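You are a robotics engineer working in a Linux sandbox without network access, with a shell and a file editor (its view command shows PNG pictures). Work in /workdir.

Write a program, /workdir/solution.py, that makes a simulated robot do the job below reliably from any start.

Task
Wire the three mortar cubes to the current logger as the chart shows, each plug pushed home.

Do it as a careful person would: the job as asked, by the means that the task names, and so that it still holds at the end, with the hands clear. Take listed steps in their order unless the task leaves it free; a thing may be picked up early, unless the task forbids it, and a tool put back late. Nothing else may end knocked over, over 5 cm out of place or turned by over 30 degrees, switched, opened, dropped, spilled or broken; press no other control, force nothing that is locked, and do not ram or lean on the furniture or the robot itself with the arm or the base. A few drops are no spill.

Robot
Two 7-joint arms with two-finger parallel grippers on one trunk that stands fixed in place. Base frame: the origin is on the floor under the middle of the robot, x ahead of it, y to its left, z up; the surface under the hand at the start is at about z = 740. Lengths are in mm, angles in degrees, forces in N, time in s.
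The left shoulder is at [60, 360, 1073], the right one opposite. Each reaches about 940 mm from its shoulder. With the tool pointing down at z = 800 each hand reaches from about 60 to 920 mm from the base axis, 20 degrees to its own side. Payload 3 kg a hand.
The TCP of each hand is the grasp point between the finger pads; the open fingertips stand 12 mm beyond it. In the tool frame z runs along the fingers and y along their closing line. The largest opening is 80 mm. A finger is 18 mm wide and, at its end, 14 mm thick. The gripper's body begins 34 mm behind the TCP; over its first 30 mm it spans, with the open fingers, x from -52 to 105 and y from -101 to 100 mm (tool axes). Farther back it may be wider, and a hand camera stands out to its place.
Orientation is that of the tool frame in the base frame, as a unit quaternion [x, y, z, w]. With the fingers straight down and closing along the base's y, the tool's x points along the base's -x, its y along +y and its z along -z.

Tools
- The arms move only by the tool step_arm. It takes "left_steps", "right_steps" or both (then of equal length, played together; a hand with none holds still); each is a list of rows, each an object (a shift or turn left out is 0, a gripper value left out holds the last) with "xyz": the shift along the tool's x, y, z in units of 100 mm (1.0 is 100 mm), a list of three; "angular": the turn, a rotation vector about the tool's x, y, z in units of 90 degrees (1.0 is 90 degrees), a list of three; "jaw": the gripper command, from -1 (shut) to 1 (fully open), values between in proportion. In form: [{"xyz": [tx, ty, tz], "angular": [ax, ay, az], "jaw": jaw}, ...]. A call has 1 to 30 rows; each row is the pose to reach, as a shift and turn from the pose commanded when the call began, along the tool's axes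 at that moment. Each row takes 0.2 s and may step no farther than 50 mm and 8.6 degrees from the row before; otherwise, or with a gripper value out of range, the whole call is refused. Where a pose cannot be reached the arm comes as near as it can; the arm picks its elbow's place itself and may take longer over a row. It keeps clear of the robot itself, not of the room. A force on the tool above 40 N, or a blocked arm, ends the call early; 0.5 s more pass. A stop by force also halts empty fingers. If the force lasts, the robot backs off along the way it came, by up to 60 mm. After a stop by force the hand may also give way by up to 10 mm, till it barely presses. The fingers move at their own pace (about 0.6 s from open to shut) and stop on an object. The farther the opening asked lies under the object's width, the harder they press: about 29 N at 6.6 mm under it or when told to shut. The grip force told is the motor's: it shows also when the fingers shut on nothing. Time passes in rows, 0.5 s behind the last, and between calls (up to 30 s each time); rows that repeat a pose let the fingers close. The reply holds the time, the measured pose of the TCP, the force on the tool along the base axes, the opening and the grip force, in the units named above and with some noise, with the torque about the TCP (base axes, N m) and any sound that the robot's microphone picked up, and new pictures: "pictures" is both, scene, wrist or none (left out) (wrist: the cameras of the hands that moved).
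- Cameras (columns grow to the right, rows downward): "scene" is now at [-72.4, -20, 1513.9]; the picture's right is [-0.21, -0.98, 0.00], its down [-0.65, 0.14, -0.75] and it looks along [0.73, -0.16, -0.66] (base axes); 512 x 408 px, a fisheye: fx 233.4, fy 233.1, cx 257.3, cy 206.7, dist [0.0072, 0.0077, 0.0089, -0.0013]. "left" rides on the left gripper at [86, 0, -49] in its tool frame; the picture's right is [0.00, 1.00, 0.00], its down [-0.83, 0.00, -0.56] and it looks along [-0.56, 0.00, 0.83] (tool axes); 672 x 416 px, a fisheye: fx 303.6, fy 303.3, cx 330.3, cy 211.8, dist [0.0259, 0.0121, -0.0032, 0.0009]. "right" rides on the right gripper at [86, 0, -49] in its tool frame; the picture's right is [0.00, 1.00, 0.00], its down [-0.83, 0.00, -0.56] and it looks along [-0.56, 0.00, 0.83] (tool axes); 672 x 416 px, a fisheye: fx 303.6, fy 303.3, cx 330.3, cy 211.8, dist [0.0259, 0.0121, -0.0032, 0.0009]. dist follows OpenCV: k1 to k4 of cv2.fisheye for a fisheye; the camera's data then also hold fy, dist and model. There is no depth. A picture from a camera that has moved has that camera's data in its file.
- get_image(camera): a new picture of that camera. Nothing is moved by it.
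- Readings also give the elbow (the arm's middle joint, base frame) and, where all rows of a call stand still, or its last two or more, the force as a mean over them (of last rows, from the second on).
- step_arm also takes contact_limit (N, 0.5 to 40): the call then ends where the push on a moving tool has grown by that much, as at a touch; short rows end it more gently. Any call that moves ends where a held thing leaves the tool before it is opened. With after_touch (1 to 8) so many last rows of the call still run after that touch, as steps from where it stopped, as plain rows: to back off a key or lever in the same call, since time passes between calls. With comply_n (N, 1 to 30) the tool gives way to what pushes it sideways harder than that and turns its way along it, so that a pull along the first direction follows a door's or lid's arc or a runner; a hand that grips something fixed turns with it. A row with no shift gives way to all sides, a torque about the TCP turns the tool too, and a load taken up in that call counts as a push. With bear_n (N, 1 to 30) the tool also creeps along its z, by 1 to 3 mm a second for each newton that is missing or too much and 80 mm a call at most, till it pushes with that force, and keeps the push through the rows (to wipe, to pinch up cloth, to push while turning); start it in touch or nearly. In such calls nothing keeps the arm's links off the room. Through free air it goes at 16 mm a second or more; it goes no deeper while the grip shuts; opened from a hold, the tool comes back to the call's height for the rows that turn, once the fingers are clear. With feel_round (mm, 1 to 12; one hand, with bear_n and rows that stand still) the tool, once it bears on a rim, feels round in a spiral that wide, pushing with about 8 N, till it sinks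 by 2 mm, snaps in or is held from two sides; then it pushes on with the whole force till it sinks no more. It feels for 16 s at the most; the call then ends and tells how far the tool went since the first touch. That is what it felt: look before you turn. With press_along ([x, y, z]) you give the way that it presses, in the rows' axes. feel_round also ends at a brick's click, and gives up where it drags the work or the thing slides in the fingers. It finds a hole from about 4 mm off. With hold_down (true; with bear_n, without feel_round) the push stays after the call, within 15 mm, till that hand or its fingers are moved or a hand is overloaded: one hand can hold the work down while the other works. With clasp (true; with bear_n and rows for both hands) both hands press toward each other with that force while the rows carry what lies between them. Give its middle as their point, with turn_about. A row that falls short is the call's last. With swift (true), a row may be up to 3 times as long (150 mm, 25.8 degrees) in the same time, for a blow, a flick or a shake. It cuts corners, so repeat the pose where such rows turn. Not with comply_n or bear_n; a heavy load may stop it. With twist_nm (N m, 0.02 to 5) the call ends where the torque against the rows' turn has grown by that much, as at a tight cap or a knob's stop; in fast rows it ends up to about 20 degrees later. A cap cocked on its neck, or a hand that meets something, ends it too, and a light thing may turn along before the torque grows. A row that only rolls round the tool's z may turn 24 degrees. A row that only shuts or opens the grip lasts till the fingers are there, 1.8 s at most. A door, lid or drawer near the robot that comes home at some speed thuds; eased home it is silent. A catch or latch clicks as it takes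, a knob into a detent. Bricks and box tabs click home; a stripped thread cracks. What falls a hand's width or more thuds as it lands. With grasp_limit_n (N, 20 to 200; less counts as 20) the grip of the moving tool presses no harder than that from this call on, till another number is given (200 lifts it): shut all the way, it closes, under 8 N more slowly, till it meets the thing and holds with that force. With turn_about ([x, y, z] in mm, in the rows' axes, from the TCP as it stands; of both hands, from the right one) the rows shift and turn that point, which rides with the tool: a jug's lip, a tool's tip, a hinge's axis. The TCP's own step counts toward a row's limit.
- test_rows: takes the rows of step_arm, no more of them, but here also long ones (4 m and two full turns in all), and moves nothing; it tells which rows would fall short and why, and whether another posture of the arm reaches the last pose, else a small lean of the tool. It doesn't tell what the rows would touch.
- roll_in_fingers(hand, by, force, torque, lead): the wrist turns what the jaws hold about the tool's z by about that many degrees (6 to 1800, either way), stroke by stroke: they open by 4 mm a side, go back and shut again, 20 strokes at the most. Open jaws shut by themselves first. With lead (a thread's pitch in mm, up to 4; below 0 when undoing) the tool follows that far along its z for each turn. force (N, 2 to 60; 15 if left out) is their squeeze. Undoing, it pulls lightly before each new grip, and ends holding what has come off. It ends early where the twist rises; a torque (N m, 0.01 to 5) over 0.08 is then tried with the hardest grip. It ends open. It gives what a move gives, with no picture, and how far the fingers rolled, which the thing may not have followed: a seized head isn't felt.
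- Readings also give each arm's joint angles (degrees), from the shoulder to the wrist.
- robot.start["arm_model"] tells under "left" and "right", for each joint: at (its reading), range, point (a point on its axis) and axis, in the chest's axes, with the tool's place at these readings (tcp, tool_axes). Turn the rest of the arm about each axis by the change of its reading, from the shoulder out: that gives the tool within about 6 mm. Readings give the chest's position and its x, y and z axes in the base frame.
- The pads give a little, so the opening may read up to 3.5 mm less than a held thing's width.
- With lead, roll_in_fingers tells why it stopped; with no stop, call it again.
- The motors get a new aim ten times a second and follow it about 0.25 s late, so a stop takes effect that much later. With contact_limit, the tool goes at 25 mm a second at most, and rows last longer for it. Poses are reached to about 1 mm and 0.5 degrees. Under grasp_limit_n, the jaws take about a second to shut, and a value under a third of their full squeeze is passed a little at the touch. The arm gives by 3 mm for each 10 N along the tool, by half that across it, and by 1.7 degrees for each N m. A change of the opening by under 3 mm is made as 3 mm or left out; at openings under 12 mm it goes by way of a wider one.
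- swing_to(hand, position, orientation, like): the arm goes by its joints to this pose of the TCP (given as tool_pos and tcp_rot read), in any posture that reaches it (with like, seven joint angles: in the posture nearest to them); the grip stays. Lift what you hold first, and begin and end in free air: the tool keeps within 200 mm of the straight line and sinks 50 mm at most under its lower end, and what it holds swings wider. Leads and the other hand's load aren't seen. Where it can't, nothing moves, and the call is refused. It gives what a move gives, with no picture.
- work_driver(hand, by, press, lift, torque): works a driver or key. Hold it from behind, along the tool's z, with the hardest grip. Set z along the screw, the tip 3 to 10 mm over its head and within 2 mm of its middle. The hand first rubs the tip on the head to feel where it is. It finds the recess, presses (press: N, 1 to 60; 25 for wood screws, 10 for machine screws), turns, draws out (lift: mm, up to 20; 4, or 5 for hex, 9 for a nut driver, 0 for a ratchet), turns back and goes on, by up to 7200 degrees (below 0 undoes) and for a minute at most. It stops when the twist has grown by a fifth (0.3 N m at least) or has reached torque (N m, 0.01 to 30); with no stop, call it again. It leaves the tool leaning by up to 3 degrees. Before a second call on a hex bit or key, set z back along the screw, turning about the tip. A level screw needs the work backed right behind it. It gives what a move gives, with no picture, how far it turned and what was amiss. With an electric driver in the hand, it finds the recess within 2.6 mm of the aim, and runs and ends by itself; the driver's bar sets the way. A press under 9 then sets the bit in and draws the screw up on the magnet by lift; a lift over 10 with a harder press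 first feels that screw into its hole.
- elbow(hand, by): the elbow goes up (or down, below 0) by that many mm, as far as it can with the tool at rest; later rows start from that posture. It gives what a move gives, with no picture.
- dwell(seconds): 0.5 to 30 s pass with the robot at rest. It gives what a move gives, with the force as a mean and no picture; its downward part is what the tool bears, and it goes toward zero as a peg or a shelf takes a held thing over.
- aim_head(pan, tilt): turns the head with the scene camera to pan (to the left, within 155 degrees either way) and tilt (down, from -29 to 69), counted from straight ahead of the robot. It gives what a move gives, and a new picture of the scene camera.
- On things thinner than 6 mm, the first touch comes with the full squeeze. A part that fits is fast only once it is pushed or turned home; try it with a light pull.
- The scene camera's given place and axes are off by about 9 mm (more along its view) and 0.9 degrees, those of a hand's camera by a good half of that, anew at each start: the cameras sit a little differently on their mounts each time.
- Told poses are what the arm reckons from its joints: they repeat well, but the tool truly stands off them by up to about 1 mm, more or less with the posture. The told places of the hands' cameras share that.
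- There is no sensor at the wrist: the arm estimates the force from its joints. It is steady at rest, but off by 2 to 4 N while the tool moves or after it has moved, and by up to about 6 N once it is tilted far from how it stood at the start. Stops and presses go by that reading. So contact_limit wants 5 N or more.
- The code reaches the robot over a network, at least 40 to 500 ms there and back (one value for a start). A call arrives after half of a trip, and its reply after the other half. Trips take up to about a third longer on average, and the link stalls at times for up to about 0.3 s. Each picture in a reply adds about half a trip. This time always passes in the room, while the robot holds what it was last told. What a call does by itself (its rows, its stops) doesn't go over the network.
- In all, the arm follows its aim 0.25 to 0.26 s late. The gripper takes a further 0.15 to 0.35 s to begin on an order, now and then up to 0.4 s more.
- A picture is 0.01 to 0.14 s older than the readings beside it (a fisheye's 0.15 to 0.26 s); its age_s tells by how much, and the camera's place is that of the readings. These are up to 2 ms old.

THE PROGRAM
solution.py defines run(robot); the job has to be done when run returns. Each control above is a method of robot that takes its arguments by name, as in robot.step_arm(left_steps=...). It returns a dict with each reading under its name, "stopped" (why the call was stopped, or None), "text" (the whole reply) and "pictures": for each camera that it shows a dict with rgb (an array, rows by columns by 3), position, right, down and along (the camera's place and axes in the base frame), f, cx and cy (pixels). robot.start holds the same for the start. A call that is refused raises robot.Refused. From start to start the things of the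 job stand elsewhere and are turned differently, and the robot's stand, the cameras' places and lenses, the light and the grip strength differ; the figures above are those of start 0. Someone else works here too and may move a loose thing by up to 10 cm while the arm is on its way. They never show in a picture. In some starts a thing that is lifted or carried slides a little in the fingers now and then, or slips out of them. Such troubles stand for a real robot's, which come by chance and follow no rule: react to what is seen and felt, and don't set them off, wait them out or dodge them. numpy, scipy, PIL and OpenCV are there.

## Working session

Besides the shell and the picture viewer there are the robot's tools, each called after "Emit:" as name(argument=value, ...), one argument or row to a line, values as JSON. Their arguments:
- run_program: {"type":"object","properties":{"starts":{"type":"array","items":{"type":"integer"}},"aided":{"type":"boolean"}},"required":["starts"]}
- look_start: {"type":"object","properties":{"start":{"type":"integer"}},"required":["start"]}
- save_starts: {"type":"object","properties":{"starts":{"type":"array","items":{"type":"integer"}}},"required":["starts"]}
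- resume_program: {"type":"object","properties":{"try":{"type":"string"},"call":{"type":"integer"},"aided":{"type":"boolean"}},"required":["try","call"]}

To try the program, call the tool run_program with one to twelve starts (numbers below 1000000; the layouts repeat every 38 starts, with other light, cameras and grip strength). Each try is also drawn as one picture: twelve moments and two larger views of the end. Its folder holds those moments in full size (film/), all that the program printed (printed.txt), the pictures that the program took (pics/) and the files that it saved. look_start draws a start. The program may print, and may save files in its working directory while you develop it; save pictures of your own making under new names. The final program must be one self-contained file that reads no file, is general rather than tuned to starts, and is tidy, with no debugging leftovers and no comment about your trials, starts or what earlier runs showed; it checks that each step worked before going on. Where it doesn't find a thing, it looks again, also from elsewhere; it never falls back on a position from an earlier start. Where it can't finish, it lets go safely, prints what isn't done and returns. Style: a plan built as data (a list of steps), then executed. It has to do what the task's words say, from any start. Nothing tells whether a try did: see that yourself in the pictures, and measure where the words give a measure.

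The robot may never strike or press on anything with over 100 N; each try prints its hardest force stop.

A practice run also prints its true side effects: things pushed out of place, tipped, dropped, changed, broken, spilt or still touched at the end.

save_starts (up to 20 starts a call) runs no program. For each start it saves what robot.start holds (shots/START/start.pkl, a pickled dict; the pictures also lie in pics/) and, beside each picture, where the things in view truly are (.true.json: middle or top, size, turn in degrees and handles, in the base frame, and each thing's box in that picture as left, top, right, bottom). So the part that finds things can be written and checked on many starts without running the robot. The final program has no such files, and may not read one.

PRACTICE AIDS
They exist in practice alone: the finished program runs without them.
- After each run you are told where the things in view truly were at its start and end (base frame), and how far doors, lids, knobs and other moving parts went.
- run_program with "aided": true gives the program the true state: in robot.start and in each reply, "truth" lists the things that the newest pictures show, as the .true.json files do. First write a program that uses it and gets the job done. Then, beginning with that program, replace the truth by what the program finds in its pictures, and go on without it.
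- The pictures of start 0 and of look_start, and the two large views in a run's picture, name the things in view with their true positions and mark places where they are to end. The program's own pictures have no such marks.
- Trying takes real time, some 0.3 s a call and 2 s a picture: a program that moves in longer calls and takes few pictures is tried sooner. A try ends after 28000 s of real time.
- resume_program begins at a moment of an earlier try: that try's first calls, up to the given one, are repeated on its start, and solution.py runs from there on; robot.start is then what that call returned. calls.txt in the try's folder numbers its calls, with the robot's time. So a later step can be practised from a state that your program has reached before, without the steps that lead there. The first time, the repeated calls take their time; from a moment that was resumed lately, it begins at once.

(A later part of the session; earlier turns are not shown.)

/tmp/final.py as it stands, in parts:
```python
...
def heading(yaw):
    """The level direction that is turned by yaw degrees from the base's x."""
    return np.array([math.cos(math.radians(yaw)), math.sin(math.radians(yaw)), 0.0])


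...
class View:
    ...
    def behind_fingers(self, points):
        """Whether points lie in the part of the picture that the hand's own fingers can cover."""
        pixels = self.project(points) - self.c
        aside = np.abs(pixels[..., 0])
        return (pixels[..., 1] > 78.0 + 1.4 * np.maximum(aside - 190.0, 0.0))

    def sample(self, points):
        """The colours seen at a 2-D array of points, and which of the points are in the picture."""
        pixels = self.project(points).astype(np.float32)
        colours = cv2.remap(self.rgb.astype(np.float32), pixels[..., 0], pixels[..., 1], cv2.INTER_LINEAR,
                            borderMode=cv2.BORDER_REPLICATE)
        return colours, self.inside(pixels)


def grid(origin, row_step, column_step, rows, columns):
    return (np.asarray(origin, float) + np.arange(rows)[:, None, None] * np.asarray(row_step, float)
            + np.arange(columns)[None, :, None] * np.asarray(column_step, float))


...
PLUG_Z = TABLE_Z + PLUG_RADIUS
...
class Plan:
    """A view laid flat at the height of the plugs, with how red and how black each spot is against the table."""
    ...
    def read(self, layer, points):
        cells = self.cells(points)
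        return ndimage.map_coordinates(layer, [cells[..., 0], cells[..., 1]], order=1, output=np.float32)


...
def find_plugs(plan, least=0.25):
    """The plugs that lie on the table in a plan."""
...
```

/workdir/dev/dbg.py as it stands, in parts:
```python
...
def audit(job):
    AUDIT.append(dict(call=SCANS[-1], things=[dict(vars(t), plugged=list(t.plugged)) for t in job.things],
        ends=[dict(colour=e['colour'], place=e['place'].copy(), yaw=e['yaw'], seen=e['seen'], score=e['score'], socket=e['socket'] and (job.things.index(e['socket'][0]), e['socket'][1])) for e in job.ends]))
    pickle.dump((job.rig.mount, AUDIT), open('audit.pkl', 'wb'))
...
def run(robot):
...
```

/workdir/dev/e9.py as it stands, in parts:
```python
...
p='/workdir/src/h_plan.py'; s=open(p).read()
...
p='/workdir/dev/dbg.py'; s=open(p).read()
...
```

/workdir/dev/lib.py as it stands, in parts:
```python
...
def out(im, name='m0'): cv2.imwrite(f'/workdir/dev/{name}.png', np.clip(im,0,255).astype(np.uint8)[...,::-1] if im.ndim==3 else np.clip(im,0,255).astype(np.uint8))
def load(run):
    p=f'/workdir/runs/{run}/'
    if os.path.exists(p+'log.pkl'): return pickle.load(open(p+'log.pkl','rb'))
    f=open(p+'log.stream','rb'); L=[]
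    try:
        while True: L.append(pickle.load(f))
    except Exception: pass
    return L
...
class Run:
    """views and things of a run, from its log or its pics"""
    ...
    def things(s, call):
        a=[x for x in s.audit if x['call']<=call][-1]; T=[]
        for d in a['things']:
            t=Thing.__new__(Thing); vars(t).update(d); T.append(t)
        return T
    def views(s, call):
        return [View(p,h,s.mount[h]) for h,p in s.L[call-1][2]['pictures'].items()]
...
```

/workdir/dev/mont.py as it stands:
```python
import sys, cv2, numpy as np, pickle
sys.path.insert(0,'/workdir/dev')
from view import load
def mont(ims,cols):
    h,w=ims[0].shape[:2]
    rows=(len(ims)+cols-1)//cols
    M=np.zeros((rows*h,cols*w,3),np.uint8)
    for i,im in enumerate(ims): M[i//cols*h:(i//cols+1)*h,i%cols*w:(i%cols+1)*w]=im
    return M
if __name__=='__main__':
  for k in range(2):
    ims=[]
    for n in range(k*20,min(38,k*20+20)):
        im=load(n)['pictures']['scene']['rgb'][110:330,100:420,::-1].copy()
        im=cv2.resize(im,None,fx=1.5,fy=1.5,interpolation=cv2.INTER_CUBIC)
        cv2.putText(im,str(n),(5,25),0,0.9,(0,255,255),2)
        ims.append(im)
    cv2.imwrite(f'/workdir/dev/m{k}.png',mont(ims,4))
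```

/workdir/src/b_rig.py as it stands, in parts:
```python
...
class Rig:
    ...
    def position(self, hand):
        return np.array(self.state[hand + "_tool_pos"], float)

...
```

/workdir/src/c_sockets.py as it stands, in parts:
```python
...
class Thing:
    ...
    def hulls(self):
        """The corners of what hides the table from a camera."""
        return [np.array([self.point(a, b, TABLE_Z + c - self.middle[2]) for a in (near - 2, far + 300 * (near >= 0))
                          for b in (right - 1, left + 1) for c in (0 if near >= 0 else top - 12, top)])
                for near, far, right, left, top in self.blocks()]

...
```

View /workdir/dev/m0.png

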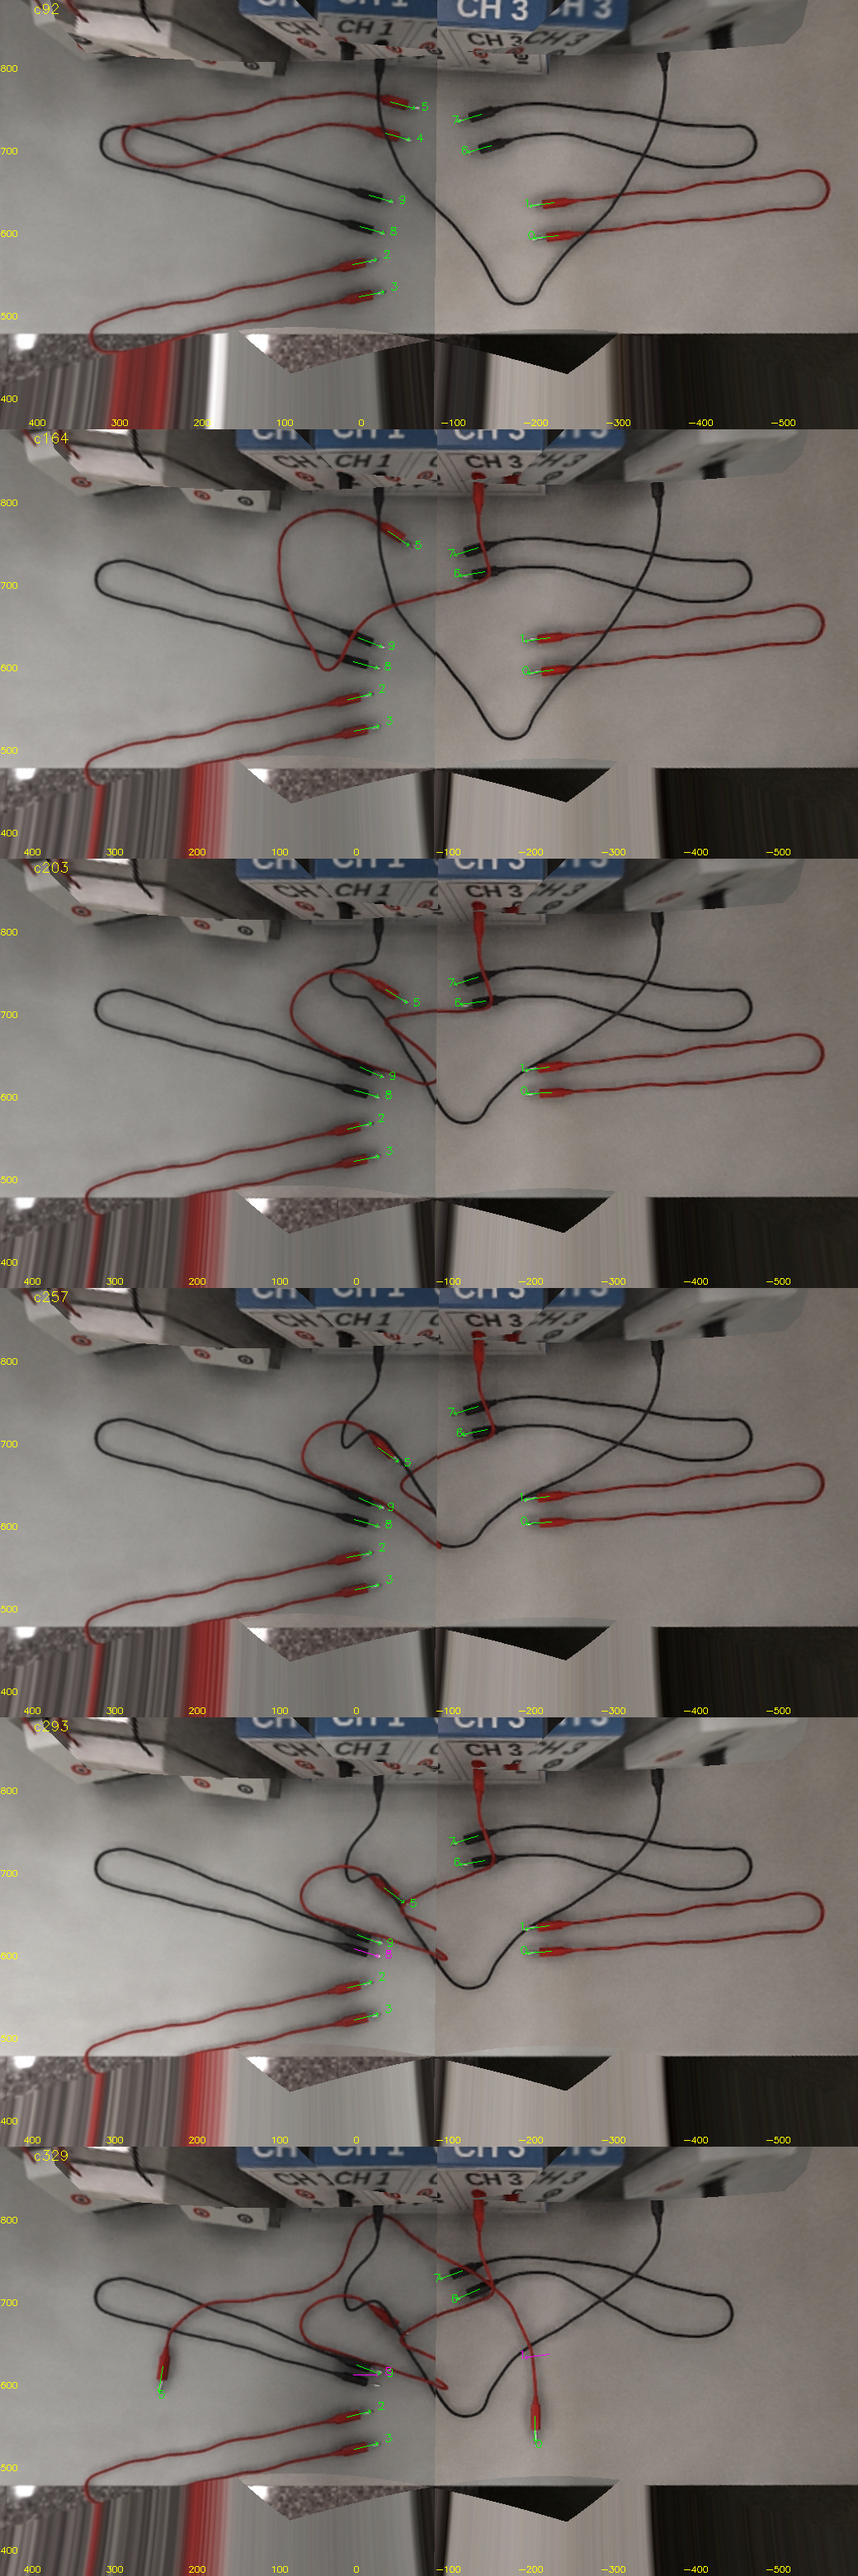

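```bash
cd /workdir/dev && sed -n '/call 293/,/call 329/p' ../runs/026_start45/notes.txt | cut -c1-150; cat seekshow.py seektest.py; grep -h sought ../runs/02[346]*/notes.txt | wc -l
```

```text
plug red 5 [682.5 -25.6] -127 seen True -> cube B 0 t 729.9 call 293
 inspect 0.3 off [ 0.3 -1.7  0. ] 2.0
SETBACK a plug was not where it had been seen call 295
plug red 5 [682.5 -25.6] -127 seen False -> cube B 0 t 754.1 call 302
 sought [ 637.8 -231.9  745.5] -83 0.39 call 304
 choice plug left cost 0.84 trouble 0.58 tilt 16.0 yaw -83 along -4
 hover 0.62 [ 4.5 -0.1  0. ] 0.0
 touch 3.6 rise 3.8 opening 17.0 width 10.2
 lined up {0, 1} [0.1 0.2 0. ] -7.6 w 10.2 F [ 0.  -0.5 -0.6] side False
 held 7.5 -8.2 call 317
SETBACK a plug has turned in the fingers call 317
 lay down [622.8 241.1 745.5] -8 1.04
plug red 5 [622.  242.9] 171 seen True -> cube B 0 t 843.7 call 329
from lib import *
def mk(d):
    t=Thing.__new__(Thing); vars(t).update(d); return t
CASES=pickle.load(open('seekcases.pkl','rb'))
def planof(c):
    T=[mk(d) for d in c['things']]; x=T[0].middle[0]; v=View(c['pic'],c['hand'],c['mount'])
    return T,Plan(v,(x-420,v.position[1]-450),(x+40,v.position[1]+450),[h for t in T for h in t.hulls()])
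def draw(c,plan,extra=None,z=0.7):
    im=plan.rgb.copy(); im[~plan.table]*=0.55; im=np.ascontiguousarray(im[::-1,::-1])
    f=lambda p:(int(im.shape[1]-1-(p[1]-plan.low[1])),int(im.shape[0]-1-(p[0]-plan.low[0])))
    for t in c['truth']:
        if t['centre'][2]<770: cv2.circle(im,f(t['centre']),14,(0,200,255),1)
    i=c['idx']
    for j,col in ((i,(255,0,255)),(i^1,(255,255,0))):
        e=c['ends'][j] if c['ends'][j]['socket'] else c['last'][j]
        p=e['place']
        if e['socket']:
            t=mk(c['things'][e['socket'][0]]); p=t.socket(e['socket'][1])-(40,0,0); p=plan.cells(p)+plan.low
        cv2.arrowedLine(im,f(p),f(np.array(p[:2])+30*heading(e['yaw'])[:2]),col,2)
    if extra: extra(im,f)
    im=cv2.resize(im,None,fx=z,fy=z,interpolation=cv2.INTER_AREA)
    cv2.putText(im,f"{c['run'][-7:]} c{c['call']}",(4,14),0,0.5,(0,255,0),1)
    return im
if __name__=='__main__':
    out(mont([draw(CASES[int(k)],planof(CASES[int(k)])[1]) for k in sys.argv[1:]],2))
from seekshow import *
ims=[]
for k in map(int,sys.argv[1:]):
    c=CASES[k]; T,plan=planof(c); i=c['idx']; t0=time.time()
    end=dict(c['last'][i]); end['seen_at']=end['place']; p=c['ends'][i^1]
    taken=[e['place'] for j,e in enumerate(c['ends']) if j not in(i,i^1) and e['seen'] and not e['socket'] and e['colour']==end['colour']]
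    if p['socket']: starts=seated_start(plan,T[p['socket'][0]],p['socket'][1])
    else:
        p=dict(c['last'][i^1]); p['seen_at']=p['place']; starts=loose_starts(plan,p,taken)
    socks=[(T[e['socket'][0]],e['socket'][1]) for j,e in enumerate(c['ends']) if j!=i^1 and e['socket'] and e['colour']==end['colour']]
    plug,path=far_end(plan,free_cables(plan,end['colour'],socks),end['colour'],starts,[end['place']],taken)
    tr=[np.linalg.norm(np.array(t['centre'])[:2]-plug['place'][:2]-9*heading(plug['yaw'])[:2]) for t in c['truth'] if t['name'].startswith(end['colour']) and t['centre'][2]<770]
    print(k,c['run'],c['call'],plug['place'],round(plug['yaw']),round(plug['score'],2),'err',round(min(tr+[999])),round(time.time()-t0,1))
    def extra(im,f):
        lay=plan.cable(end['colour'])
        for q,_ in path: cv2.circle(im,f(q),2,(0,255,0) if plan.read(lay,q[None])[0]>0.6 else (0,0,255),-1)
        cv2.circle(im,f(plug['place']),8,(0,255,0),2)
    ims.append(draw(c,plan,extra))
out(mont(ims[:8],2))
75
```

```bash
cd /workdir/dev && python3 sum.py $(cd ../runs; ls -d 026_* | grep -v start45) | grep "==\|<\|UNSEEN" | cut -c1-150; grep -c "set back" ../runs/026_*/notes.txt | grep -v ":0"; grep -h BUG ../runs/026_*/notes.txt
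```

```text
== 026_start34
362s c140 r5>B0 (617,116,-41) plug/l 0.0 h30/-22 <a plug has turned in the fingers> lay
977s c380 r2>C0 (547,-70,74) plug/r 0.5 touch5.7 w1.8 <a plug could not be taken>
1019s c396 r2>C0 (554,-58,74) plug/r 0.47 <stopped in row 9 (right hand): the for>
1148s c450 r2>C0 (549,-152,-73) plug/r 0.44... <a cable was caught>
1202s c472 r2>C0 (550,-152,-64) plug/r 0.41... <a cable was caught>
== 026_start35
187s c77 b9>C1 (620,24,106) plug/r 0.45 touch1.6 w8.6 <a plug could not be taken>
== 026_start36
311s c114 b8>B1 (632,-6,92) plug/l 0.11 h-26/18 <a plug has turned in the fingers> lay
718s c264 r5>B0 (716,32,-139) move/l 0.13 lay... <a cable was caught>
771s c286 r5>B0 (710,32,-156) move/l 0.38 lay... <a cable was caught>
910s c342 r5>B0 (668,31,-160) move/l 0.53 lay... r <the logger had been moved> r
1277s c478 r0>C0 (584,-85,38) plug/r 0.12 lay r <cube C was not where it had been seen>
1542s c579 r2>A0 (518,61,-94) move/r 0.63 touch4.4 w0.0 <a plug could not be taken>
== 026_start37
 <not all plugs were found> <not all plugs were found>
== 026_start38
1036s c388 r5>C0 (520,-179,82) plug/r 1.0 h9/-8 <a plug has turned in the fingers> lay
1106s c414 r5>C0 (610,-234,12) plug/r 0.0 h20/-12 <a plug has turned in the fingers> lay
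1358s c503 r1>A0 (500,-10,-69) plug/l 0.55... <a cable was caught>
== 026_start40
240s c98 r4>L4 (560,-14,-102) plug/l 3.38 touch11.3 w21.8 <a plug could not be taken>
270s c112 r4>L4 (560,-15,-103) plug/l 3.41 touch11.3 w22.4 <a plug could not be taken>
299s c126 r4>L4 (560,-15,-102) move/r 3.18 touch0.4 w20.7 <a plug could not be taken>
794s c314 b7>L5 (686,-134,151) move/r 0.46 lay... <a cable was caught>
1230s c483 b8>A1 (528,-29,-98) plug/l 3.67 touch11.2 w16.7 <a plug could not be taken>
1260s c497 b8>A1 (528,-28,-98) move/r 3.14 touch8.5 w31.6 <a plug could not be taken>
1293s c514 b8>A1 (528,-28,-98) plug/l 3.72 touch10.7 w17.3 <a plug could not be taken>
1930s c758 r1>L2 (458,65,-120) UNSEEN seek cable/l 1.97 lay
1998s c781 r1>L2 (342,-117,-110) UNSEEN seek cable/l 2.54 <a cable could not be pinched>
== 026_start42
468s c155 r2>L4 (617,124,-89) plug/l 1.31 touch3.4 w13.6 <a plug could not be taken>
525s c171 r2>L4 (620,121,-90) plug/l 0.42 touch3.2 w13.6 <a plug could not be taken>
1275s c427 r5>C0 (589,43,100) move/l 2.95 touch8.5 w32.2 <a plug could not be taken>
== 026_start49
437s c169 r5>B0 (611,71,-142) move/r 0.01 lay... <a cable was caught>
1188s c448 b10>L5 (464,-61,116) plug/r 0.0 touch0.3 w5.2 <a plug could not be taken>
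1228s c464 b10>L5 (464,-37,124) plug/r 0.0 touch0.3 w6.3 <a plug could not be taken>
1272s c480 b10>L5 (465,-36,127) plug/r 0.06 touch0.3 w6.5 <a plug could not be taken>
1316s c496 b10>L5 (466,-36,126) plug/r 0.0 touch0.2 w6.5 <a plug could not be taken>
== 026_start61
== 026_start62
== 026_start64
651s c238 b8>C1 (609,-85,78) UNSEEN seek cable/r 1.29 lay
```

```bash
cd /workdir/dev && python3 sum.py $(cd ../runs; ls -d 024_* | grep -v start26) | grep -A2 "==\|caught" | grep -v "^--" | awk '/==/{print; getline; getline; next} {print}' | cut -c1-150
```

```text
== 024_start22
== 024_start23
970s c367 r5>L0 (626,43,118) cable/r 2.62 lay... <a cable was caught>
1030s c392 r5>L0 (627,43,118) move/l 3.3 touch9.8 w22.1 <a plug could not be taken>
1061s c406 r5>L0 (626,43,118) plug/l 3.7 touch10.7 w17.4 <a plug could not be taken>
== 024_start24
371s c158 r5>B0 (584,56,-122) move/l 0.24 lay... <a cable was caught> r
433s c183 r5>B0 (586,47,-174) move/l 0.34 lay... <a cable was caught> r
491s c207 r5>B0 (597,31,-180) move/r 0.06 lay.
547s c230 r5>B0 (537,111,-157) move/l 0.68 lay
1818s c741 b11>B1 (574,-130,-96) UNSEEN seek cable/l 0.43 lay..... <a cable was caught>
1881s c768 b11>B1 (471,5,77) plug/l 0.61... <a cable was caught>
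1926s c790 b11>B1 (469,7,75) cable/r 0.06 lay...
1987s c816 b11>B1 (490,-88,72) plug/l 0.0 lay r <cube B was not where it had been seen> r
== 024_start25
573s c216 r4>L4 (675,63,-112) move/l 0.59 lay... <a cable was caught>
628s c238 r4>L4 (672,68,-140) plug/l 0.52 h0/0 F11 S28! r
708s c267 r5>B0 (747,45,-120) rake/l 0.06
== 024_start27
== 024_start28
== 024_start29
== 024_start30
978s c377 b9>B1 (445,-216,100) plug/r 0.39............ <a cable was caught>
1072s c410 b9>B1 (439,-214,98) cable/r 0.0 lay..
1128s c432 b9>B1 (502,-274,87) plug/r 0.0.. h-3/1 F13 S6!
== 024_start31
== 024_start32
== 024_start33
```

```bash
cd /workdir/dev && cat > scan2.py <<'EOF'
# cropped plans of scans from several runs: python3 scan2.py RUN:CALL[:y0]...
from lib import *
ims=[]; cache={}
for arg in sys.argv[1:]:
    run,c,*rest=arg.split(':'); run=run.replace('_','_start')
    if run not in cache: cache={run:Run(run)}
    R=cache[run]; c=int(c)
    a=min(R.audit,key=lambda x:abs(x['call']-c)); c=a['call']
    T=R.things(c); x,y=T[0].middle[:2]; y+=float(rest[0]) if rest else 0
    vs=R.views(c); lo=np.array([x-350,y-390]); H,W=380,780
    P=grid((*lo,PLUG_Z),(1,0,0),(0,1,0),H,W)
    im=np.zeros((H,W,3),np.float32); best=np.full((H,W),1e9)
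    for v in vs:
        rgb,seen=v.sample(P); d=np.linalg.norm(P-v.position,axis=-1)+1e4*(~seen)+1e3*v.behind_fingers(P)
        m=d<best; im[m]=rgb[m]; best[m]=d[m]
    im=np.ascontiguousarray(im[::-1,::-1])*(170/np.percentile(im,70))
    f=lambda p:(int(W-1-(p[1]-lo[1])),int(H-1-(p[0]-lo[0])))
    for i,e in enumerate(a['ends']):
        if e['socket']: continue
        col=(0,200,0) if e['seen'] else (255,0,255)
        cv2.putText(im,str(i),f(e['place']+42*heading(e['yaw'])+(-4,4,0)),0,0.45,col,1)
    cv2.putText(im,f'{run} c{c}',(4,H-6),0,0.55,(255,255,0),1); ims.append(im)
out(mont(ims,2))
EOF
python3 scan2.py 026_36:264 026_49:169 024_24:158 024_25:216 026_40:314 026_38:503 026_34:450 026_49:464
```

```text
(no output)
```

View /workdir/dev/m0.png

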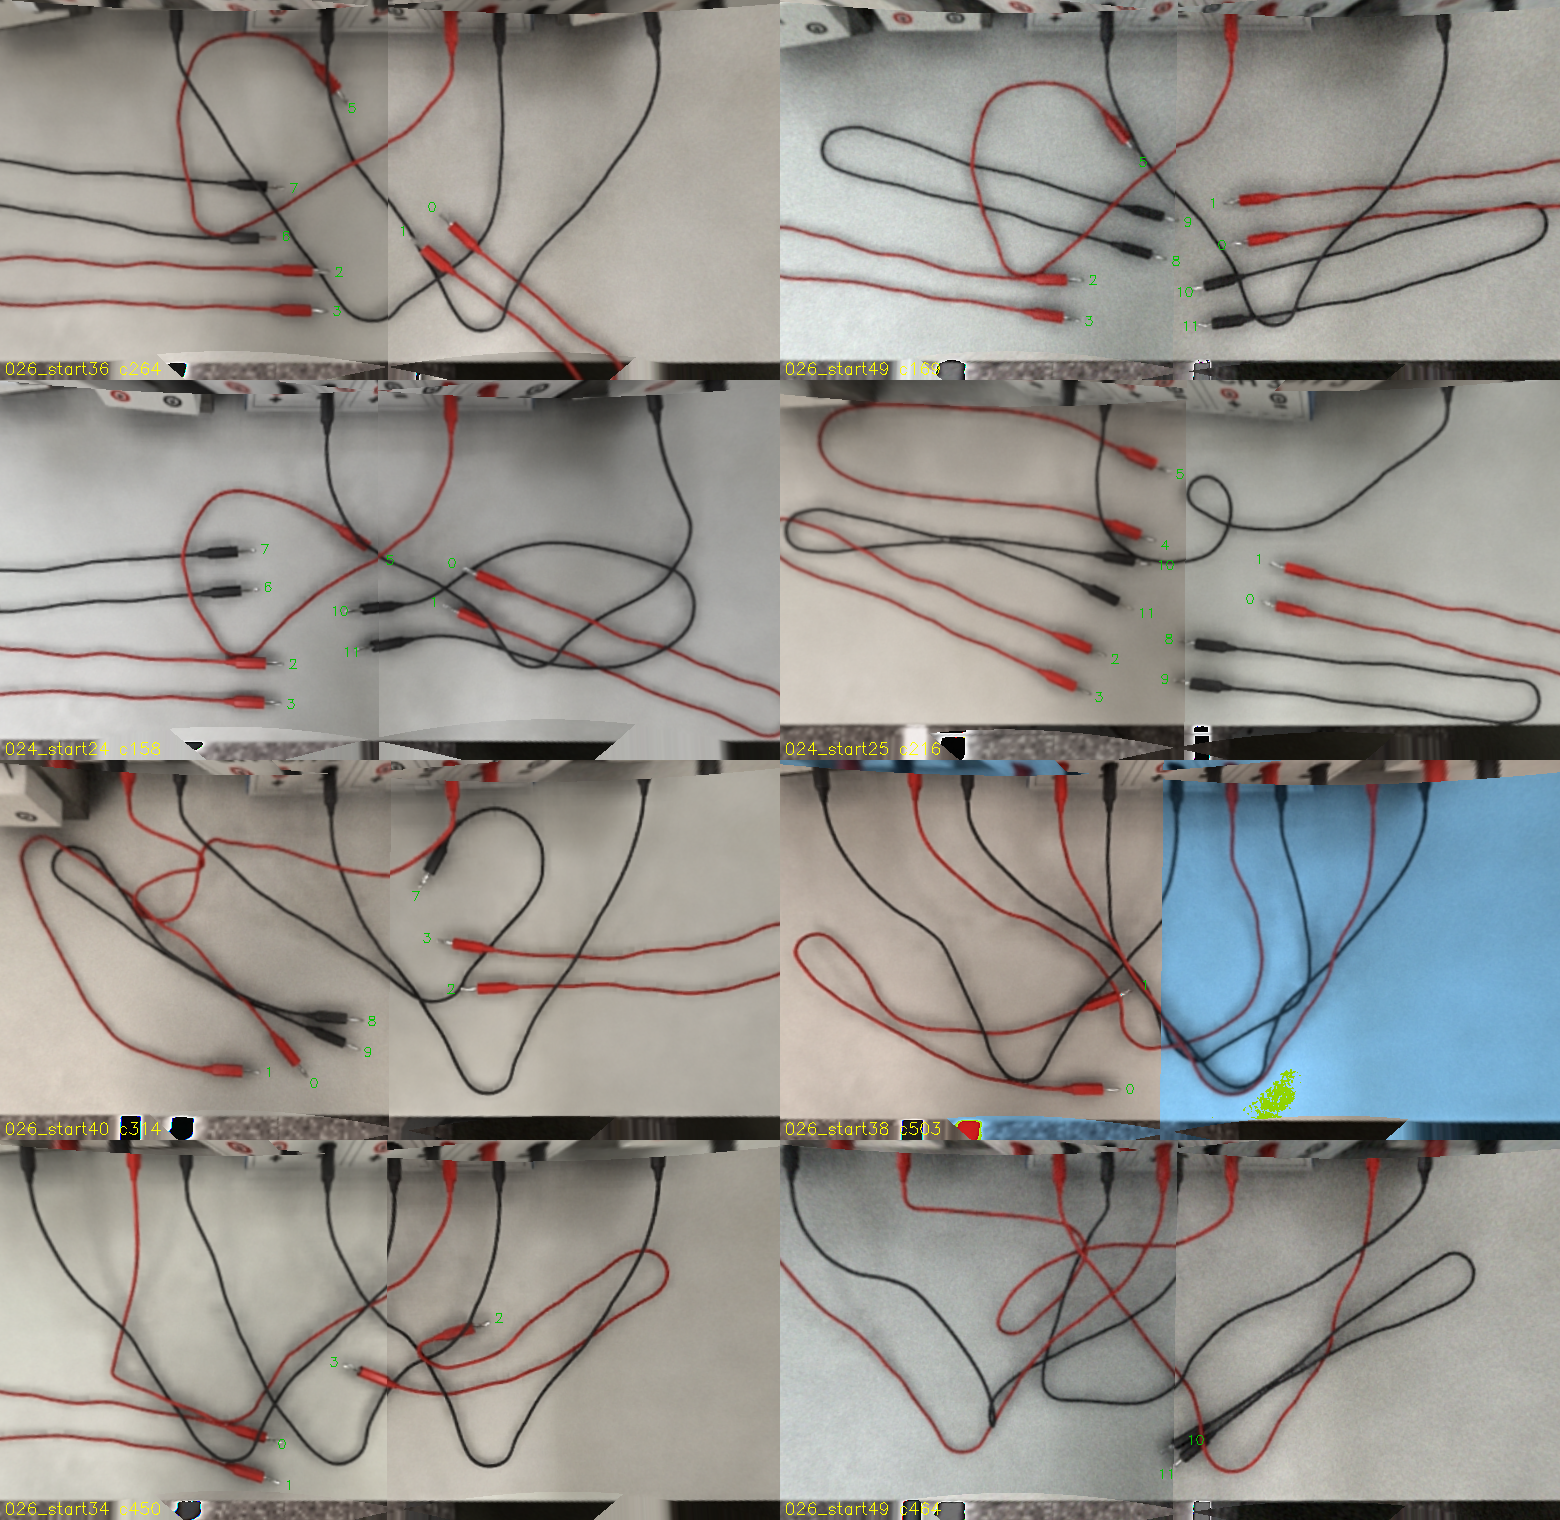

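```bash
cd /workdir/dev && f(){ awk -v c="call $2\$" '/^plug/{p=($0 ~ c)} p' ../runs/$1/notes.txt | cut -c1-140; }; f 026_start49 169; f 024_start24 158; f 024_start24 183; f 024_start25 216; f 026_start40 314; f 026_start36 264; f 026_start45 178; f 026_start38 503;  f 026_start34 450
```

```text
plug red 5 [610.8  70.7] -142 seen True -> cube B 0 t 437.2 call 169
 inspect 0.43 off [0.3 1.1 0. ] -2.5
 choice move right cost 1.0 trouble 0.01 tilt 10.0 yaw 35 along -4
 hover 0.46 [ 4.2 -0.8  0. ] 1.0
 touch 0.3 rise 0.0 opening 22.0 width 10.5
 lay down [585.9 118.7 745.5] -145 1.32
  tug [614.   72.9 819.8] [ 1.8  0.5 -0.6] to [613.1  73.3 885. ] call 181
  tug [613.7  73.2 825.3] [ 1.1 -0.1 -1.6] to [613.1  73.3 885. ] call 182
  tug [614.8  72.7 830. ] [ 1.3 -1.  -1.1] to [613.1  73.3 885. ] call 183
SETBACK a cable was caught call 189
plug red 5 [583.6  55.7] -122 seen True -> cube B 0 t 370.7 call 158
 inspect 0.39 off [0.3 0.5 0. ] -2.0
 choice move left cost 1.22 trouble 0.24 tilt 10.0 yaw 26 along 10
 hover 0.33 [ 5.1 -0.4  0. ] 0.5
 touch 1.1 rise 0.0 opening 32.0 width 10.6
 backing out
 lay down [565.6 120.6 745.5] -154 1.15
  tug [598.5  77.1 862.9] [ 1.8  1.1 -2.1] to [597.4  77.1 885. ] call 168
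  tug [597.7  77.9 867.5] [ 1.2  1.2 -2.4] to [597.4  77.1 885. ] call 169
  tug [597.8  77.3 871.2] [ 2.8 -0.6 -3.6] to [597.4  77.1 885. ] call 170
SETBACK a cable was caught call 176
 not shown the logger
 refound the logger [702.7  12.9 780. ] 3.7 moved [-9.8 -7.6  0. ] looks 1 {0, 1, 2, 3, 4, 5}
plug red 5 [585.8  47. ] -174 seen True -> cube B 0 t 433.2 call 183
 inspect 0.52 off [-1.   4.2  0. ] 12.5
 choice move left cost 1.31 trouble 0.34 tilt 10.0 yaw 19 along -4
 hover 0.69 [ 8.5 -2.7  0. ] 2.0
 touch 1.0 rise 3.8 opening 22.0 width 11.2
 backing out
 lay down [565.6 112.9 745.5] -161 0.89
  tug [619.8  66.1 861.6] [ 1.6 -0.4 -2.4] to [619.6  66.2 885. ] call 192
  tug [619.9  67.7 863.9] [ 0.8  1.1 -3.8] to [619.6  66.2 885. ] call 193
  tug [620.1  67.  864.9] [ 1.4  0.2 -4.2] to [619.6  66.2 885. ] call 194
SETBACK a cable was caught call 200
 not shown the logger
 refound the logger [690.  -2. 780.] 9.6 moved [-12.7 -14.9   0. ] looks 1 {0, 1, 2, 3, 4, 5}
plug red 4 [675.2  63. ] -112 seen True -> the logger 4 t 572.9 call 216
 inspect 0.97 off [0.1 0.6 0. ] 0.0
 choice move left cost 1.59 trouble 0.59 tilt 10.0 yaw 38 along -10
 hover 0.76 [ 3.3 -0.1  0. ] 1.5
 touch 0.2 rise 3.8 opening 32.0 width 10.1
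 lay down [605.9  19.3 745.5] -82 1.3
  tug [678.3  71.6 835. ] [ 4.9 -0.3 -4. ] to [677.1  71.5 885. ] call 225
  tug [678.4  72.3 839.4] [ 6.9  1.4 -4. ] to [677.1  71.5 885. ] call 226
  tug [678.3  72.3 845.9] [ 4.7  1.  -3.3] to [677.1  71.5 885. ] call 227
SETBACK a cable was caught call 233
plug black 7 [ 685.5 -133.8] 151 seen True -> the logger 5 t 794.4 call 314
 inspect 0.49 off [1.7 1.8 0. ] -3.0
 choice move right cost 1.45 trouble 0.46 tilt 10.0 yaw -32 along 4
 hover 0.62 [0.7 2.3 0. ] 0.0
 touch 0.4 rise 3.8 opening 22.0 width 9.9
 lay down [ 633.6 -127.   745.5] -242 1.05
  tug [ 681.2 -131.5  857.1] [ 0.3  0.3 -1.9] to [ 680.7 -131.1  885. ] call 323
  tug [ 680.7 -130.7  865.6] [ 0.4  1.7 -2. ] to [ 680.7 -131.1  885. ] call 324
  tug [ 680.5 -131.5  870.2] [ 1.2  2.3 -1.3] to [ 680.7 -131.1  885. ] call 325
SETBACK a cable was caught call 331
plug red 5 [715.5  32.4] -139 seen True -> cube B 0 t 717.7 call 264
 inspect 0.44 off [-2.6 -3.7  0. ] 5.0
 choice move left cost 1.13 trouble 0.13 tilt 16.0 yaw 16 along -7
 hover 0.78 [3.1 0.8 0. ] -8.0
 touch 2.2 rise 0.0 opening 32.0 width 10.1
 lay down [615.5 -72.8 745.5] -134 1.61
  tug [715.8  33.7 774.9] [ 1.7  0.4 -5. ] to [716.1  32.8 885. ] call 273
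  tug [715.9  33.5 775.4] [ 0.2  1.5 -4.9] to [716.1  32.8 885. ] call 274
  tug [715.4  33.4 775.9] [ 1.8  0.4 -5.7] to [716.1  32.8 885. ] call 275
SETBACK a cable was caught call 281
plug red 5 [728.8 -18.1] -150 seen True -> cube B 0 t 457.5 call 178
 inspect 0.77 off [-0.1 -1.7  0. ] -0.5
 choice move right cost 1.33 trouble 0.35 tilt 10.0 yaw 29 along -4
 hover 0.86 [ 1.2 -0.8  0. ] 1.5
 touch 0.2 rise 3.8 opening 22.0 width 10.0
 lay down [ 642.8 -118.9  745.5] -151 1.5
  tug [730.8 -18.3 862.3] [ 1.8  0.5 -2.1] to [730.  -18.2 885. ] call 187
  tug [730.3 -17.7 873.8] [ 1.5  1.5 -1.5] to [730.  -18.2 885. ] call 188
  tug [697.1 -55.5 883.6] [ 1.9  1.2 -3.6] to [ 641.6 -119.6  885. ] call 190
  tug [692.2 -61.4 884.4] [ 1.4  0.  -3.2] to [ 641.6 -119.6  885. ] call 191
  tug [690.1 -65.  883.8] [ 2.8  0.4 -3.8] to [ 641.6 -119.6  885. ] call 192
SETBACK a cable was caught call 198
plug red 1 [499.6 -10.3] -69 seen True -> cube A 0 t 1358.2 call 503
 inspect 0.91 off [0.3 0.4 0. ] 1.0
 choice plug left cost 0.68 trouble 0.55 tilt 10.0 yaw -68 along -10
 hover 0.93 [-2.1 -0.2  0. ] 2.0
 touch 1.8 rise 3.8 opening 22.0 width 10.6
 backing out
  tug [493.7  10.2 760.6] [ 2.  -1.7 -0.3] to [482.1  34.6 763.5] call 512
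  tug [493.9  10.6 760.9] [ 4.3 -2.1  1.4] to [482.1  34.6 763.5] call 513
  tug [494.1  12.6 761.7] [ 4.  -2.2  1.4] to [482.1  34.6 763.5] call 514
SETBACK a cable was caught call 520
plug red 2 [ 548.7 -151.9] -73 seen True -> cube C 0 t 1148.5 call 450
 inspect 0.71 off [0.5 1.1 0. ] -0.5
 choice plug right cost 0.57 trouble 0.44 tilt 10.0 yaw -74 along -1
 hover 0.95 [-1.2 -0.1  0. ] -0.5
 touch 3.8 rise 3.8 opening 22.0 width 10.4
 backing out
  tug [ 548.6 -147.8  758.4] [ 3.8 -0.2  0.1] to [ 538.  -113.2  762.7] call 459
  tug [ 548.6 -143.8  757.4] [ 5.1 -1.4  0.9] to [ 538.  -113.2  762.7] call 460
  tug [ 548.4 -140.6  758.9] [ 5.5 -2.1  0.2] to [ 538.  -113.2  762.7] call 461
SETBACK a cable was caught call 467
```

```bash
cd /workdir/dev && cat > stats.py <<'EOF'
import re,glob,collections,sys
rows=[]
for f in sorted(glob.glob('../runs/02[3468]_*/notes.txt')+glob.glob('../runs/027_*/notes.txt')):
    txt=open(f).read()
    for b in re.split(r'\n(?=plug )',txt)[1:]:
        ch=re.search(r'choice (\w+) \w+ cost (\S+) trouble (\S+)',b); ins=re.search(r'inspect (\S+)',b); sb=re.search(r'SETBACK (.*) call',b)
        if not ch: continue
        o=sb[1] if sb else 'ok'
        o='caught' if 'caught' in o else 'nottaken' if 'could not be' in o else 'turned' if 'turned' in o else 'ok' if o=='ok' or 'not where' in o or 'moved' in o else 'other'
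        rows.append((ch[1],float(ins[1]) if ins else None,float(ch[3]),o,'backing out' in b))
def tab(name,sel):
    c=collections.Counter(r[3] for r in sel); print(f'{name:32s}',len(sel),dict(c))
for kind in ('plug','move'):
    for lo,hi in ((0,.5),(.5,.6),(.6,.7),(.7,.8),(.8,.9),(.9,2)): tab(f'{kind} score {lo}-{hi}',[r for r in rows if r[0]==kind and r[1] is not None and lo<=r[1]<hi])
    tab(f'{kind} sought',[r for r in rows if r[0]==kind and r[1] is None])
for lo,hi in ((0,.2),(.2,.45),(.45,.7),(.7,1.2),(1.2,2.5),(2.5,99)): tab(f'plug/move trouble {lo}-{hi}',[r for r in rows if r[0] in('plug','move') and lo<=r[2]<hi])
tab('backing',[r for r in rows if r[4]])
for lo,hi in ((0,.3),(.3,.8),(.8,1.5),(1.5,2.5),(2.5,99)):
    tab(f'cable trouble {lo}-{hi} seen',[r for r in rows if r[0]=='cable' and r[1] is not None and lo<=r[2]<hi])
tab('cable sought',[r for r in rows if r[0]=='cable' and r[1] is None])
EOF
python3 stats.py
```

```text
plug score 0-0.5                 16 {'nottaken': 7, 'ok': 7, 'caught': 1, 'other': 1}
plug score 0.5-0.6               19 {'caught': 2, 'ok': 15, 'turned': 2}
plug score 0.6-0.7               33 {'ok': 26, 'turned': 3, 'caught': 3, 'nottaken': 1}
plug score 0.7-0.8               90 {'ok': 69, 'caught': 5, 'nottaken': 8, 'turned': 6, 'other': 2}
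plug score 0.8-0.9               141 {'ok': 129, 'turned': 4, 'nottaken': 6, 'caught': 1, 'other': 1}
plug score 0.9-2                 262 {'ok': 231, 'turned': 23, 'other': 4, 'nottaken': 3, 'caught': 1}
plug sought                      1 {'turned': 1}
move score 0-0.5                 8 {'nottaken': 1, 'ok': 3, 'caught': 4}
move score 0.5-0.6               4 {'caught': 2, 'ok': 2}
move score 0.6-0.7               5 {'ok': 5}
move score 0.7-0.8               10 {'ok': 7, 'nottaken': 2, 'caught': 1}
move score 0.8-0.9               17 {'ok': 14, 'nottaken': 2, 'other': 1}
move score 0.9-2                 25 {'ok': 22, 'other': 1, 'caught': 1, 'nottaken': 1}
move sought                      0 {}
plug/move trouble 0-0.2          397 {'ok': 355, 'turned': 27, 'other': 6, 'caught': 3, 'nottaken': 6}
plug/move trouble 0.2-0.45       68 {'ok': 52, 'caught': 10, 'turned': 2, 'other': 1, 'nottaken': 3}
plug/move trouble 0.45-0.7       127 {'ok': 105, 'caught': 7, 'turned': 6, 'nottaken': 7, 'other': 2}
plug/move trouble 0.7-1.2        17 {'ok': 13, 'turned': 3, 'nottaken': 1}
plug/move trouble 1.2-2.5        8 {'nottaken': 3, 'caught': 1, 'ok': 4}
plug/move trouble 2.5-99         15 {'turned': 1, 'nottaken': 11, 'ok': 2, 'other': 1}
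backing                          139 {'ok': 109, 'turned': 15, 'caught': 12, 'other': 3}
cable trouble 0-0.3 seen         31 {'nottaken': 1, 'ok': 29, 'caught': 1}
cable trouble 0.3-0.8 seen       22 {'ok': 16, 'nottaken': 6}
cable trouble 0.8-1.5 seen       21 {'nottaken': 3, 'ok': 15, 'other': 1, 'caught': 2}
cable trouble 1.5-2.5 seen       8 {'ok': 6, 'other': 1, 'caught': 1}
cable trouble 2.5-99 seen        4 {'ok': 3, 'caught': 1}
cable sought                     44 {'nottaken': 10, 'ok': 15, 'caught': 16, 'other': 3}
```

```bash
cd /workdir/dev && head -8 ../runs/026_start37/notes.txt | cut -c1-200; cat > t50.py <<'EOF'
from lib import *
R=Run('026_start37'); a=R.audit[0]; print(a['call'])
T=R.things(a['call']); x=T[0].middle[0]
for c in range(9,a['call']+1):
    if len(R.L[c-1][2].get('pictures',{}))==2 and R.L[c-1][2]['left_tool_pos'][2]>990:
        for v in R.views(c):
            p=Plan(v,(x-390,v.position[1]-330),(x+40,v.position[1]+330),[h for t in T for h in t.hulls()])
            if c<20: print(c,v.hand,[(q['colour'][0],*q['place'][:2].round().astype(int).tolist(),round(q['score'],2)) for q in find_plugs(p,0.1)])
EOF
python3 t50.py; python3 scan2.py 026_37:1
```

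```text
things [(([797. , -35.7, 780. ]), 2.0), (([781.7, 320.6, 800. ]), -4.7), (([782.1, 183.8, 800. ]), 1.4), (([ 758.3, -260.6,  800. ]), -2.5)]
  spelt ((2.6882376162019828), ('A', 'B', 'C')) 0.94
  spelt ((2.6529634027694056), ('2', '3', '1')) 0.72
  spelt ((1.832377088271198), ('A', 'B', 'C')) 0.78
  spelt ((2.543919439321596), ('1', '2', '3')) 0.78
links [('cube A', '2'), ('cube B', '3'), ('cube C', '1')]
SETBACK not all plugs were found call 19
SETBACK not all plugs were found call 25
30
16 right [('b', 714, -136, 0.91), ('b', 749, -155, 0.9), ('r', 628, -99, 0.88), ('r', 592, -85, 0.86), ('b', 547, -84, 0.75), ('r', 537, 39, 0.75), ('b', 507, -93, 0.74), ('r', 514, 12, 0.73), ('r', 664, 11, 0.72), ('r', 703, 21, 0.69), ('b', 644, 85, 0.61), ('b', 604, 94, 0.39)]
16 left [('r', 518, 7, 0.86), ('b', 749, -156, 0.85), ('b', 714, -136, 0.85), ('r', 665, 7, 0.84), ('r', 704, 18, 0.84), ('r', 540, 35, 0.83), ('b', 642, 79, 0.8), ('b', 548, -84, 0.78), ('r', 628, -102, 0.77), ('r', 592, -88, 0.72), ('b', 508, -93, 0.65)]
17 right [('b', 715, -135, 0.91), ('r', 628, -99, 0.89), ('r', 592, -85, 0.88), ('b', 749, -155, 0.87), ('r', 665, 10, 0.81), ('r', 538, 39, 0.81), ('r', 703, 21, 0.78), ('b', 548, -84, 0.76), ('b', 644, 84, 0.72), ('r', 515, 12, 0.65), ('b', 605, 94, 0.31)]
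17 left [('r', 517, 7, 0.82), ('r', 539, 34, 0.81), ('r', 703, 18, 0.8), ('b', 641, 78, 0.79), ('r', 665, 7, 0.78), ('r', 591, -91, 0.68), ('b', 548, -85, 0.65), ('b', 507, -94, 0.64), ('r', 627, -104, 0.64)]
18 right [('b', 714, -135, 0.93), ('b', 749, -155, 0.89), ('r', 628, -99, 0.86), ('r', 592, -85, 0.82), ('r', 664, 12, 0.69), ('r', 537, 39, 0.69), ('b', 548, -84, 0.67), ('r', 515, 12, 0.66), ('r', 702, 23, 0.65), ('b', 508, -93, 0.58), ('b', 550, -568, 0.26)]
18 left [('r', 518, 8, 0.88), ('b', 714, -136, 0.85), ('r', 540, 36, 0.85), ('b', 749, -156, 0.85), ('r', 704, 18, 0.84), ('r', 666, 7, 0.83), ('r', 628, -102, 0.82), ('r', 593, -88, 0.8), ('b', 642, 79, 0.78), ('b', 549, -84, 0.6), ('b', 508, -94, 0.46)]
19 right [('b', 714, -134, 0.92), ('b', 507, -92, 0.87), ('b', 548, -82, 0.87), ('r', 593, -84, 0.87), ('r', 629, -98, 0.85), ('r', 515, 12, 0.78), ('r', 538, 40, 0.72), ('r', 665, 11, 0.72), ('r', 704, 23, 0.69), ('b', 645, 88, 0.46), ('b', 604, 96, 0.37)]
19 left [('b', 547, -84, 0.89), ('r', 539, 36, 0.86), ('b', 713, -136, 0.84), ('r', 665, 7, 0.83), ('b', 507, -93, 0.82), ('r', 517, 8, 0.82), ('r', 703, 19, 0.81), ('r', 592, -87, 0.79), ('r', 627, -102, 0.73), ('b', 641, 80, 0.71), ('b', 744, -162, 0.36)]
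```

View /workdir/dev/m0.png

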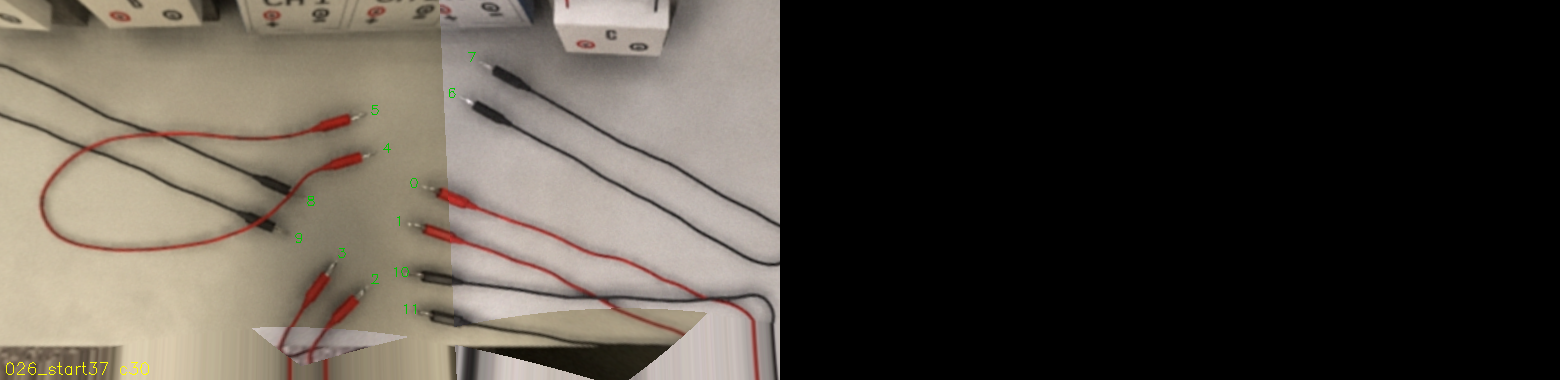

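```bash
cd /workdir/dev && cat > t51.py <<'EOF'
from lib import *
import re
for f in sorted(glob.glob('../runs/02[346]_*/notes.txt')):
    txt=open(f).read(); run=f.split('/')[2]; L=None
    for m in re.finditer(r'plug (\w+) (\d+) \[\s*(\S+)\s+(\S+)\s*\] (\S+) seen True .* call (\d+)\n inspect (\S+)',txt):
        if float(m[7])<0.4:
            L=L or load(run); c=int(m[6]); p=np.array([float(m[3]),float(m[4])])+9*heading(float(m[5]))[:2]
            tr=[t for n,kw,r in L[c-1:c+4] for t in (r.get('truth') or []) if t['name'].startswith(m[1]+' plug')]
            d=min([(round(np.linalg.norm(np.array(t['centre'])[:2]-p)),round(t['centre'][2])) for t in tr]+[(999,0)])
            print(run,c,m[1],m[2],p.round(),'score',m[7],'truth',d)
EOF
python3 t51.py
```

```text
023_start44 386 black 9 [452. -66.] score 0.29 truth (1, 746)
023_start44 487 black 9 [ 571. -109.] score 0.32 truth (1, 746)
023_start44 782 black 8 [533.  39.] score 0.38 truth (1, 746)
023_start46 279 black 7 [ 705. -166.] score 0.34 truth (231, 746)
023_start47 52 black 9 [387.  19.] score -0.2 truth (1, 748)
023_start47 279 black 11 [561. -19.] score -0.06 truth (105, 746)
023_start47 587 red 4 [686. 343.] score -1.5 truth (33, 800)
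023_start56 69 black 10 [ 532. -171.] score 0.39 truth (1, 746)
023_start58 321 red 3 [508. -79.] score 0.39 truth (2, 746)
023_start58 618 red 0 [657. -92.] score -1.5 truth (34, 780)
023_start58 995 red 1 [562. 108.] score -1.29 truth (75, 767)
023_start58 1053 red 0 [649. 118.] score -1.15 truth (21, 767)
023_start58 1065 red 0 [646.  90.] score -1.5 truth (17, 767)
023_start59 131 black 7 [ 578. -180.] score -1.5 truth (200, 746)
024_start23 486 black 8 [646. -26.] score 0.38 truth (123, 746)
024_start23 622 black 7 [576.  88.] score 0.24 truth (2, 746)
024_start24 158 red 5 [579.  48.] score 0.39 truth (2, 746)
024_start24 586 black 10 [514.  37.] score 0.31 truth (5, 746)
024_start24 602 black 10 [515.  30.] score 0.24 truth (11, 746)
024_start24 633 black 10 [561. -61.] score 0.36 truth (4, 746)
024_start26 596 red 0 [ 681. -242.] score -0.96 truth (5, 746)
024_start26 654 red 0 [ 677. -241.] score 0.28 truth (2, 746)
024_start26 828 black 8 [523.  88.] score -0.14 truth (192, 800)
024_start26 908 black 8 [695. -61.] score -0.91 truth (24, 780)
024_start26 914 black 8 [695. -61.] score -0.91 truth (25, 780)
024_start26 920 black 8 [ 683. -165.] score -1.46 truth (35, 780)
024_start26 926 black 8 [ 683. -164.] score -1.47 truth (34, 780)
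024_start26 932 black 8 [ 684. -128.] score -0.39 truth (22, 780)
026_start34 412 red 2 [554. -45.] score 0.39 truth (4, 746)
026_start36 308 red 5 [701.  26.] score 0.34 truth (4, 747)
026_start42 353 black 9 [715. -42.] score 0.36 truth (62, 780)
026_start45 293 red 5 [677. -33.] score 0.3 truth (2, 746)
026_start45 443 black 7 [783. -99.] score 0.35 truth (95, 780)
026_start45 942 red 1 [651. -55.] score 0.31 truth (43, 746)
026_start45 1087 red 1 [632. -48.] score 0.33 truth (2, 746)
026_start45 1112 red 1 [636. -49.] score 0.05 truth (4, 746)
```

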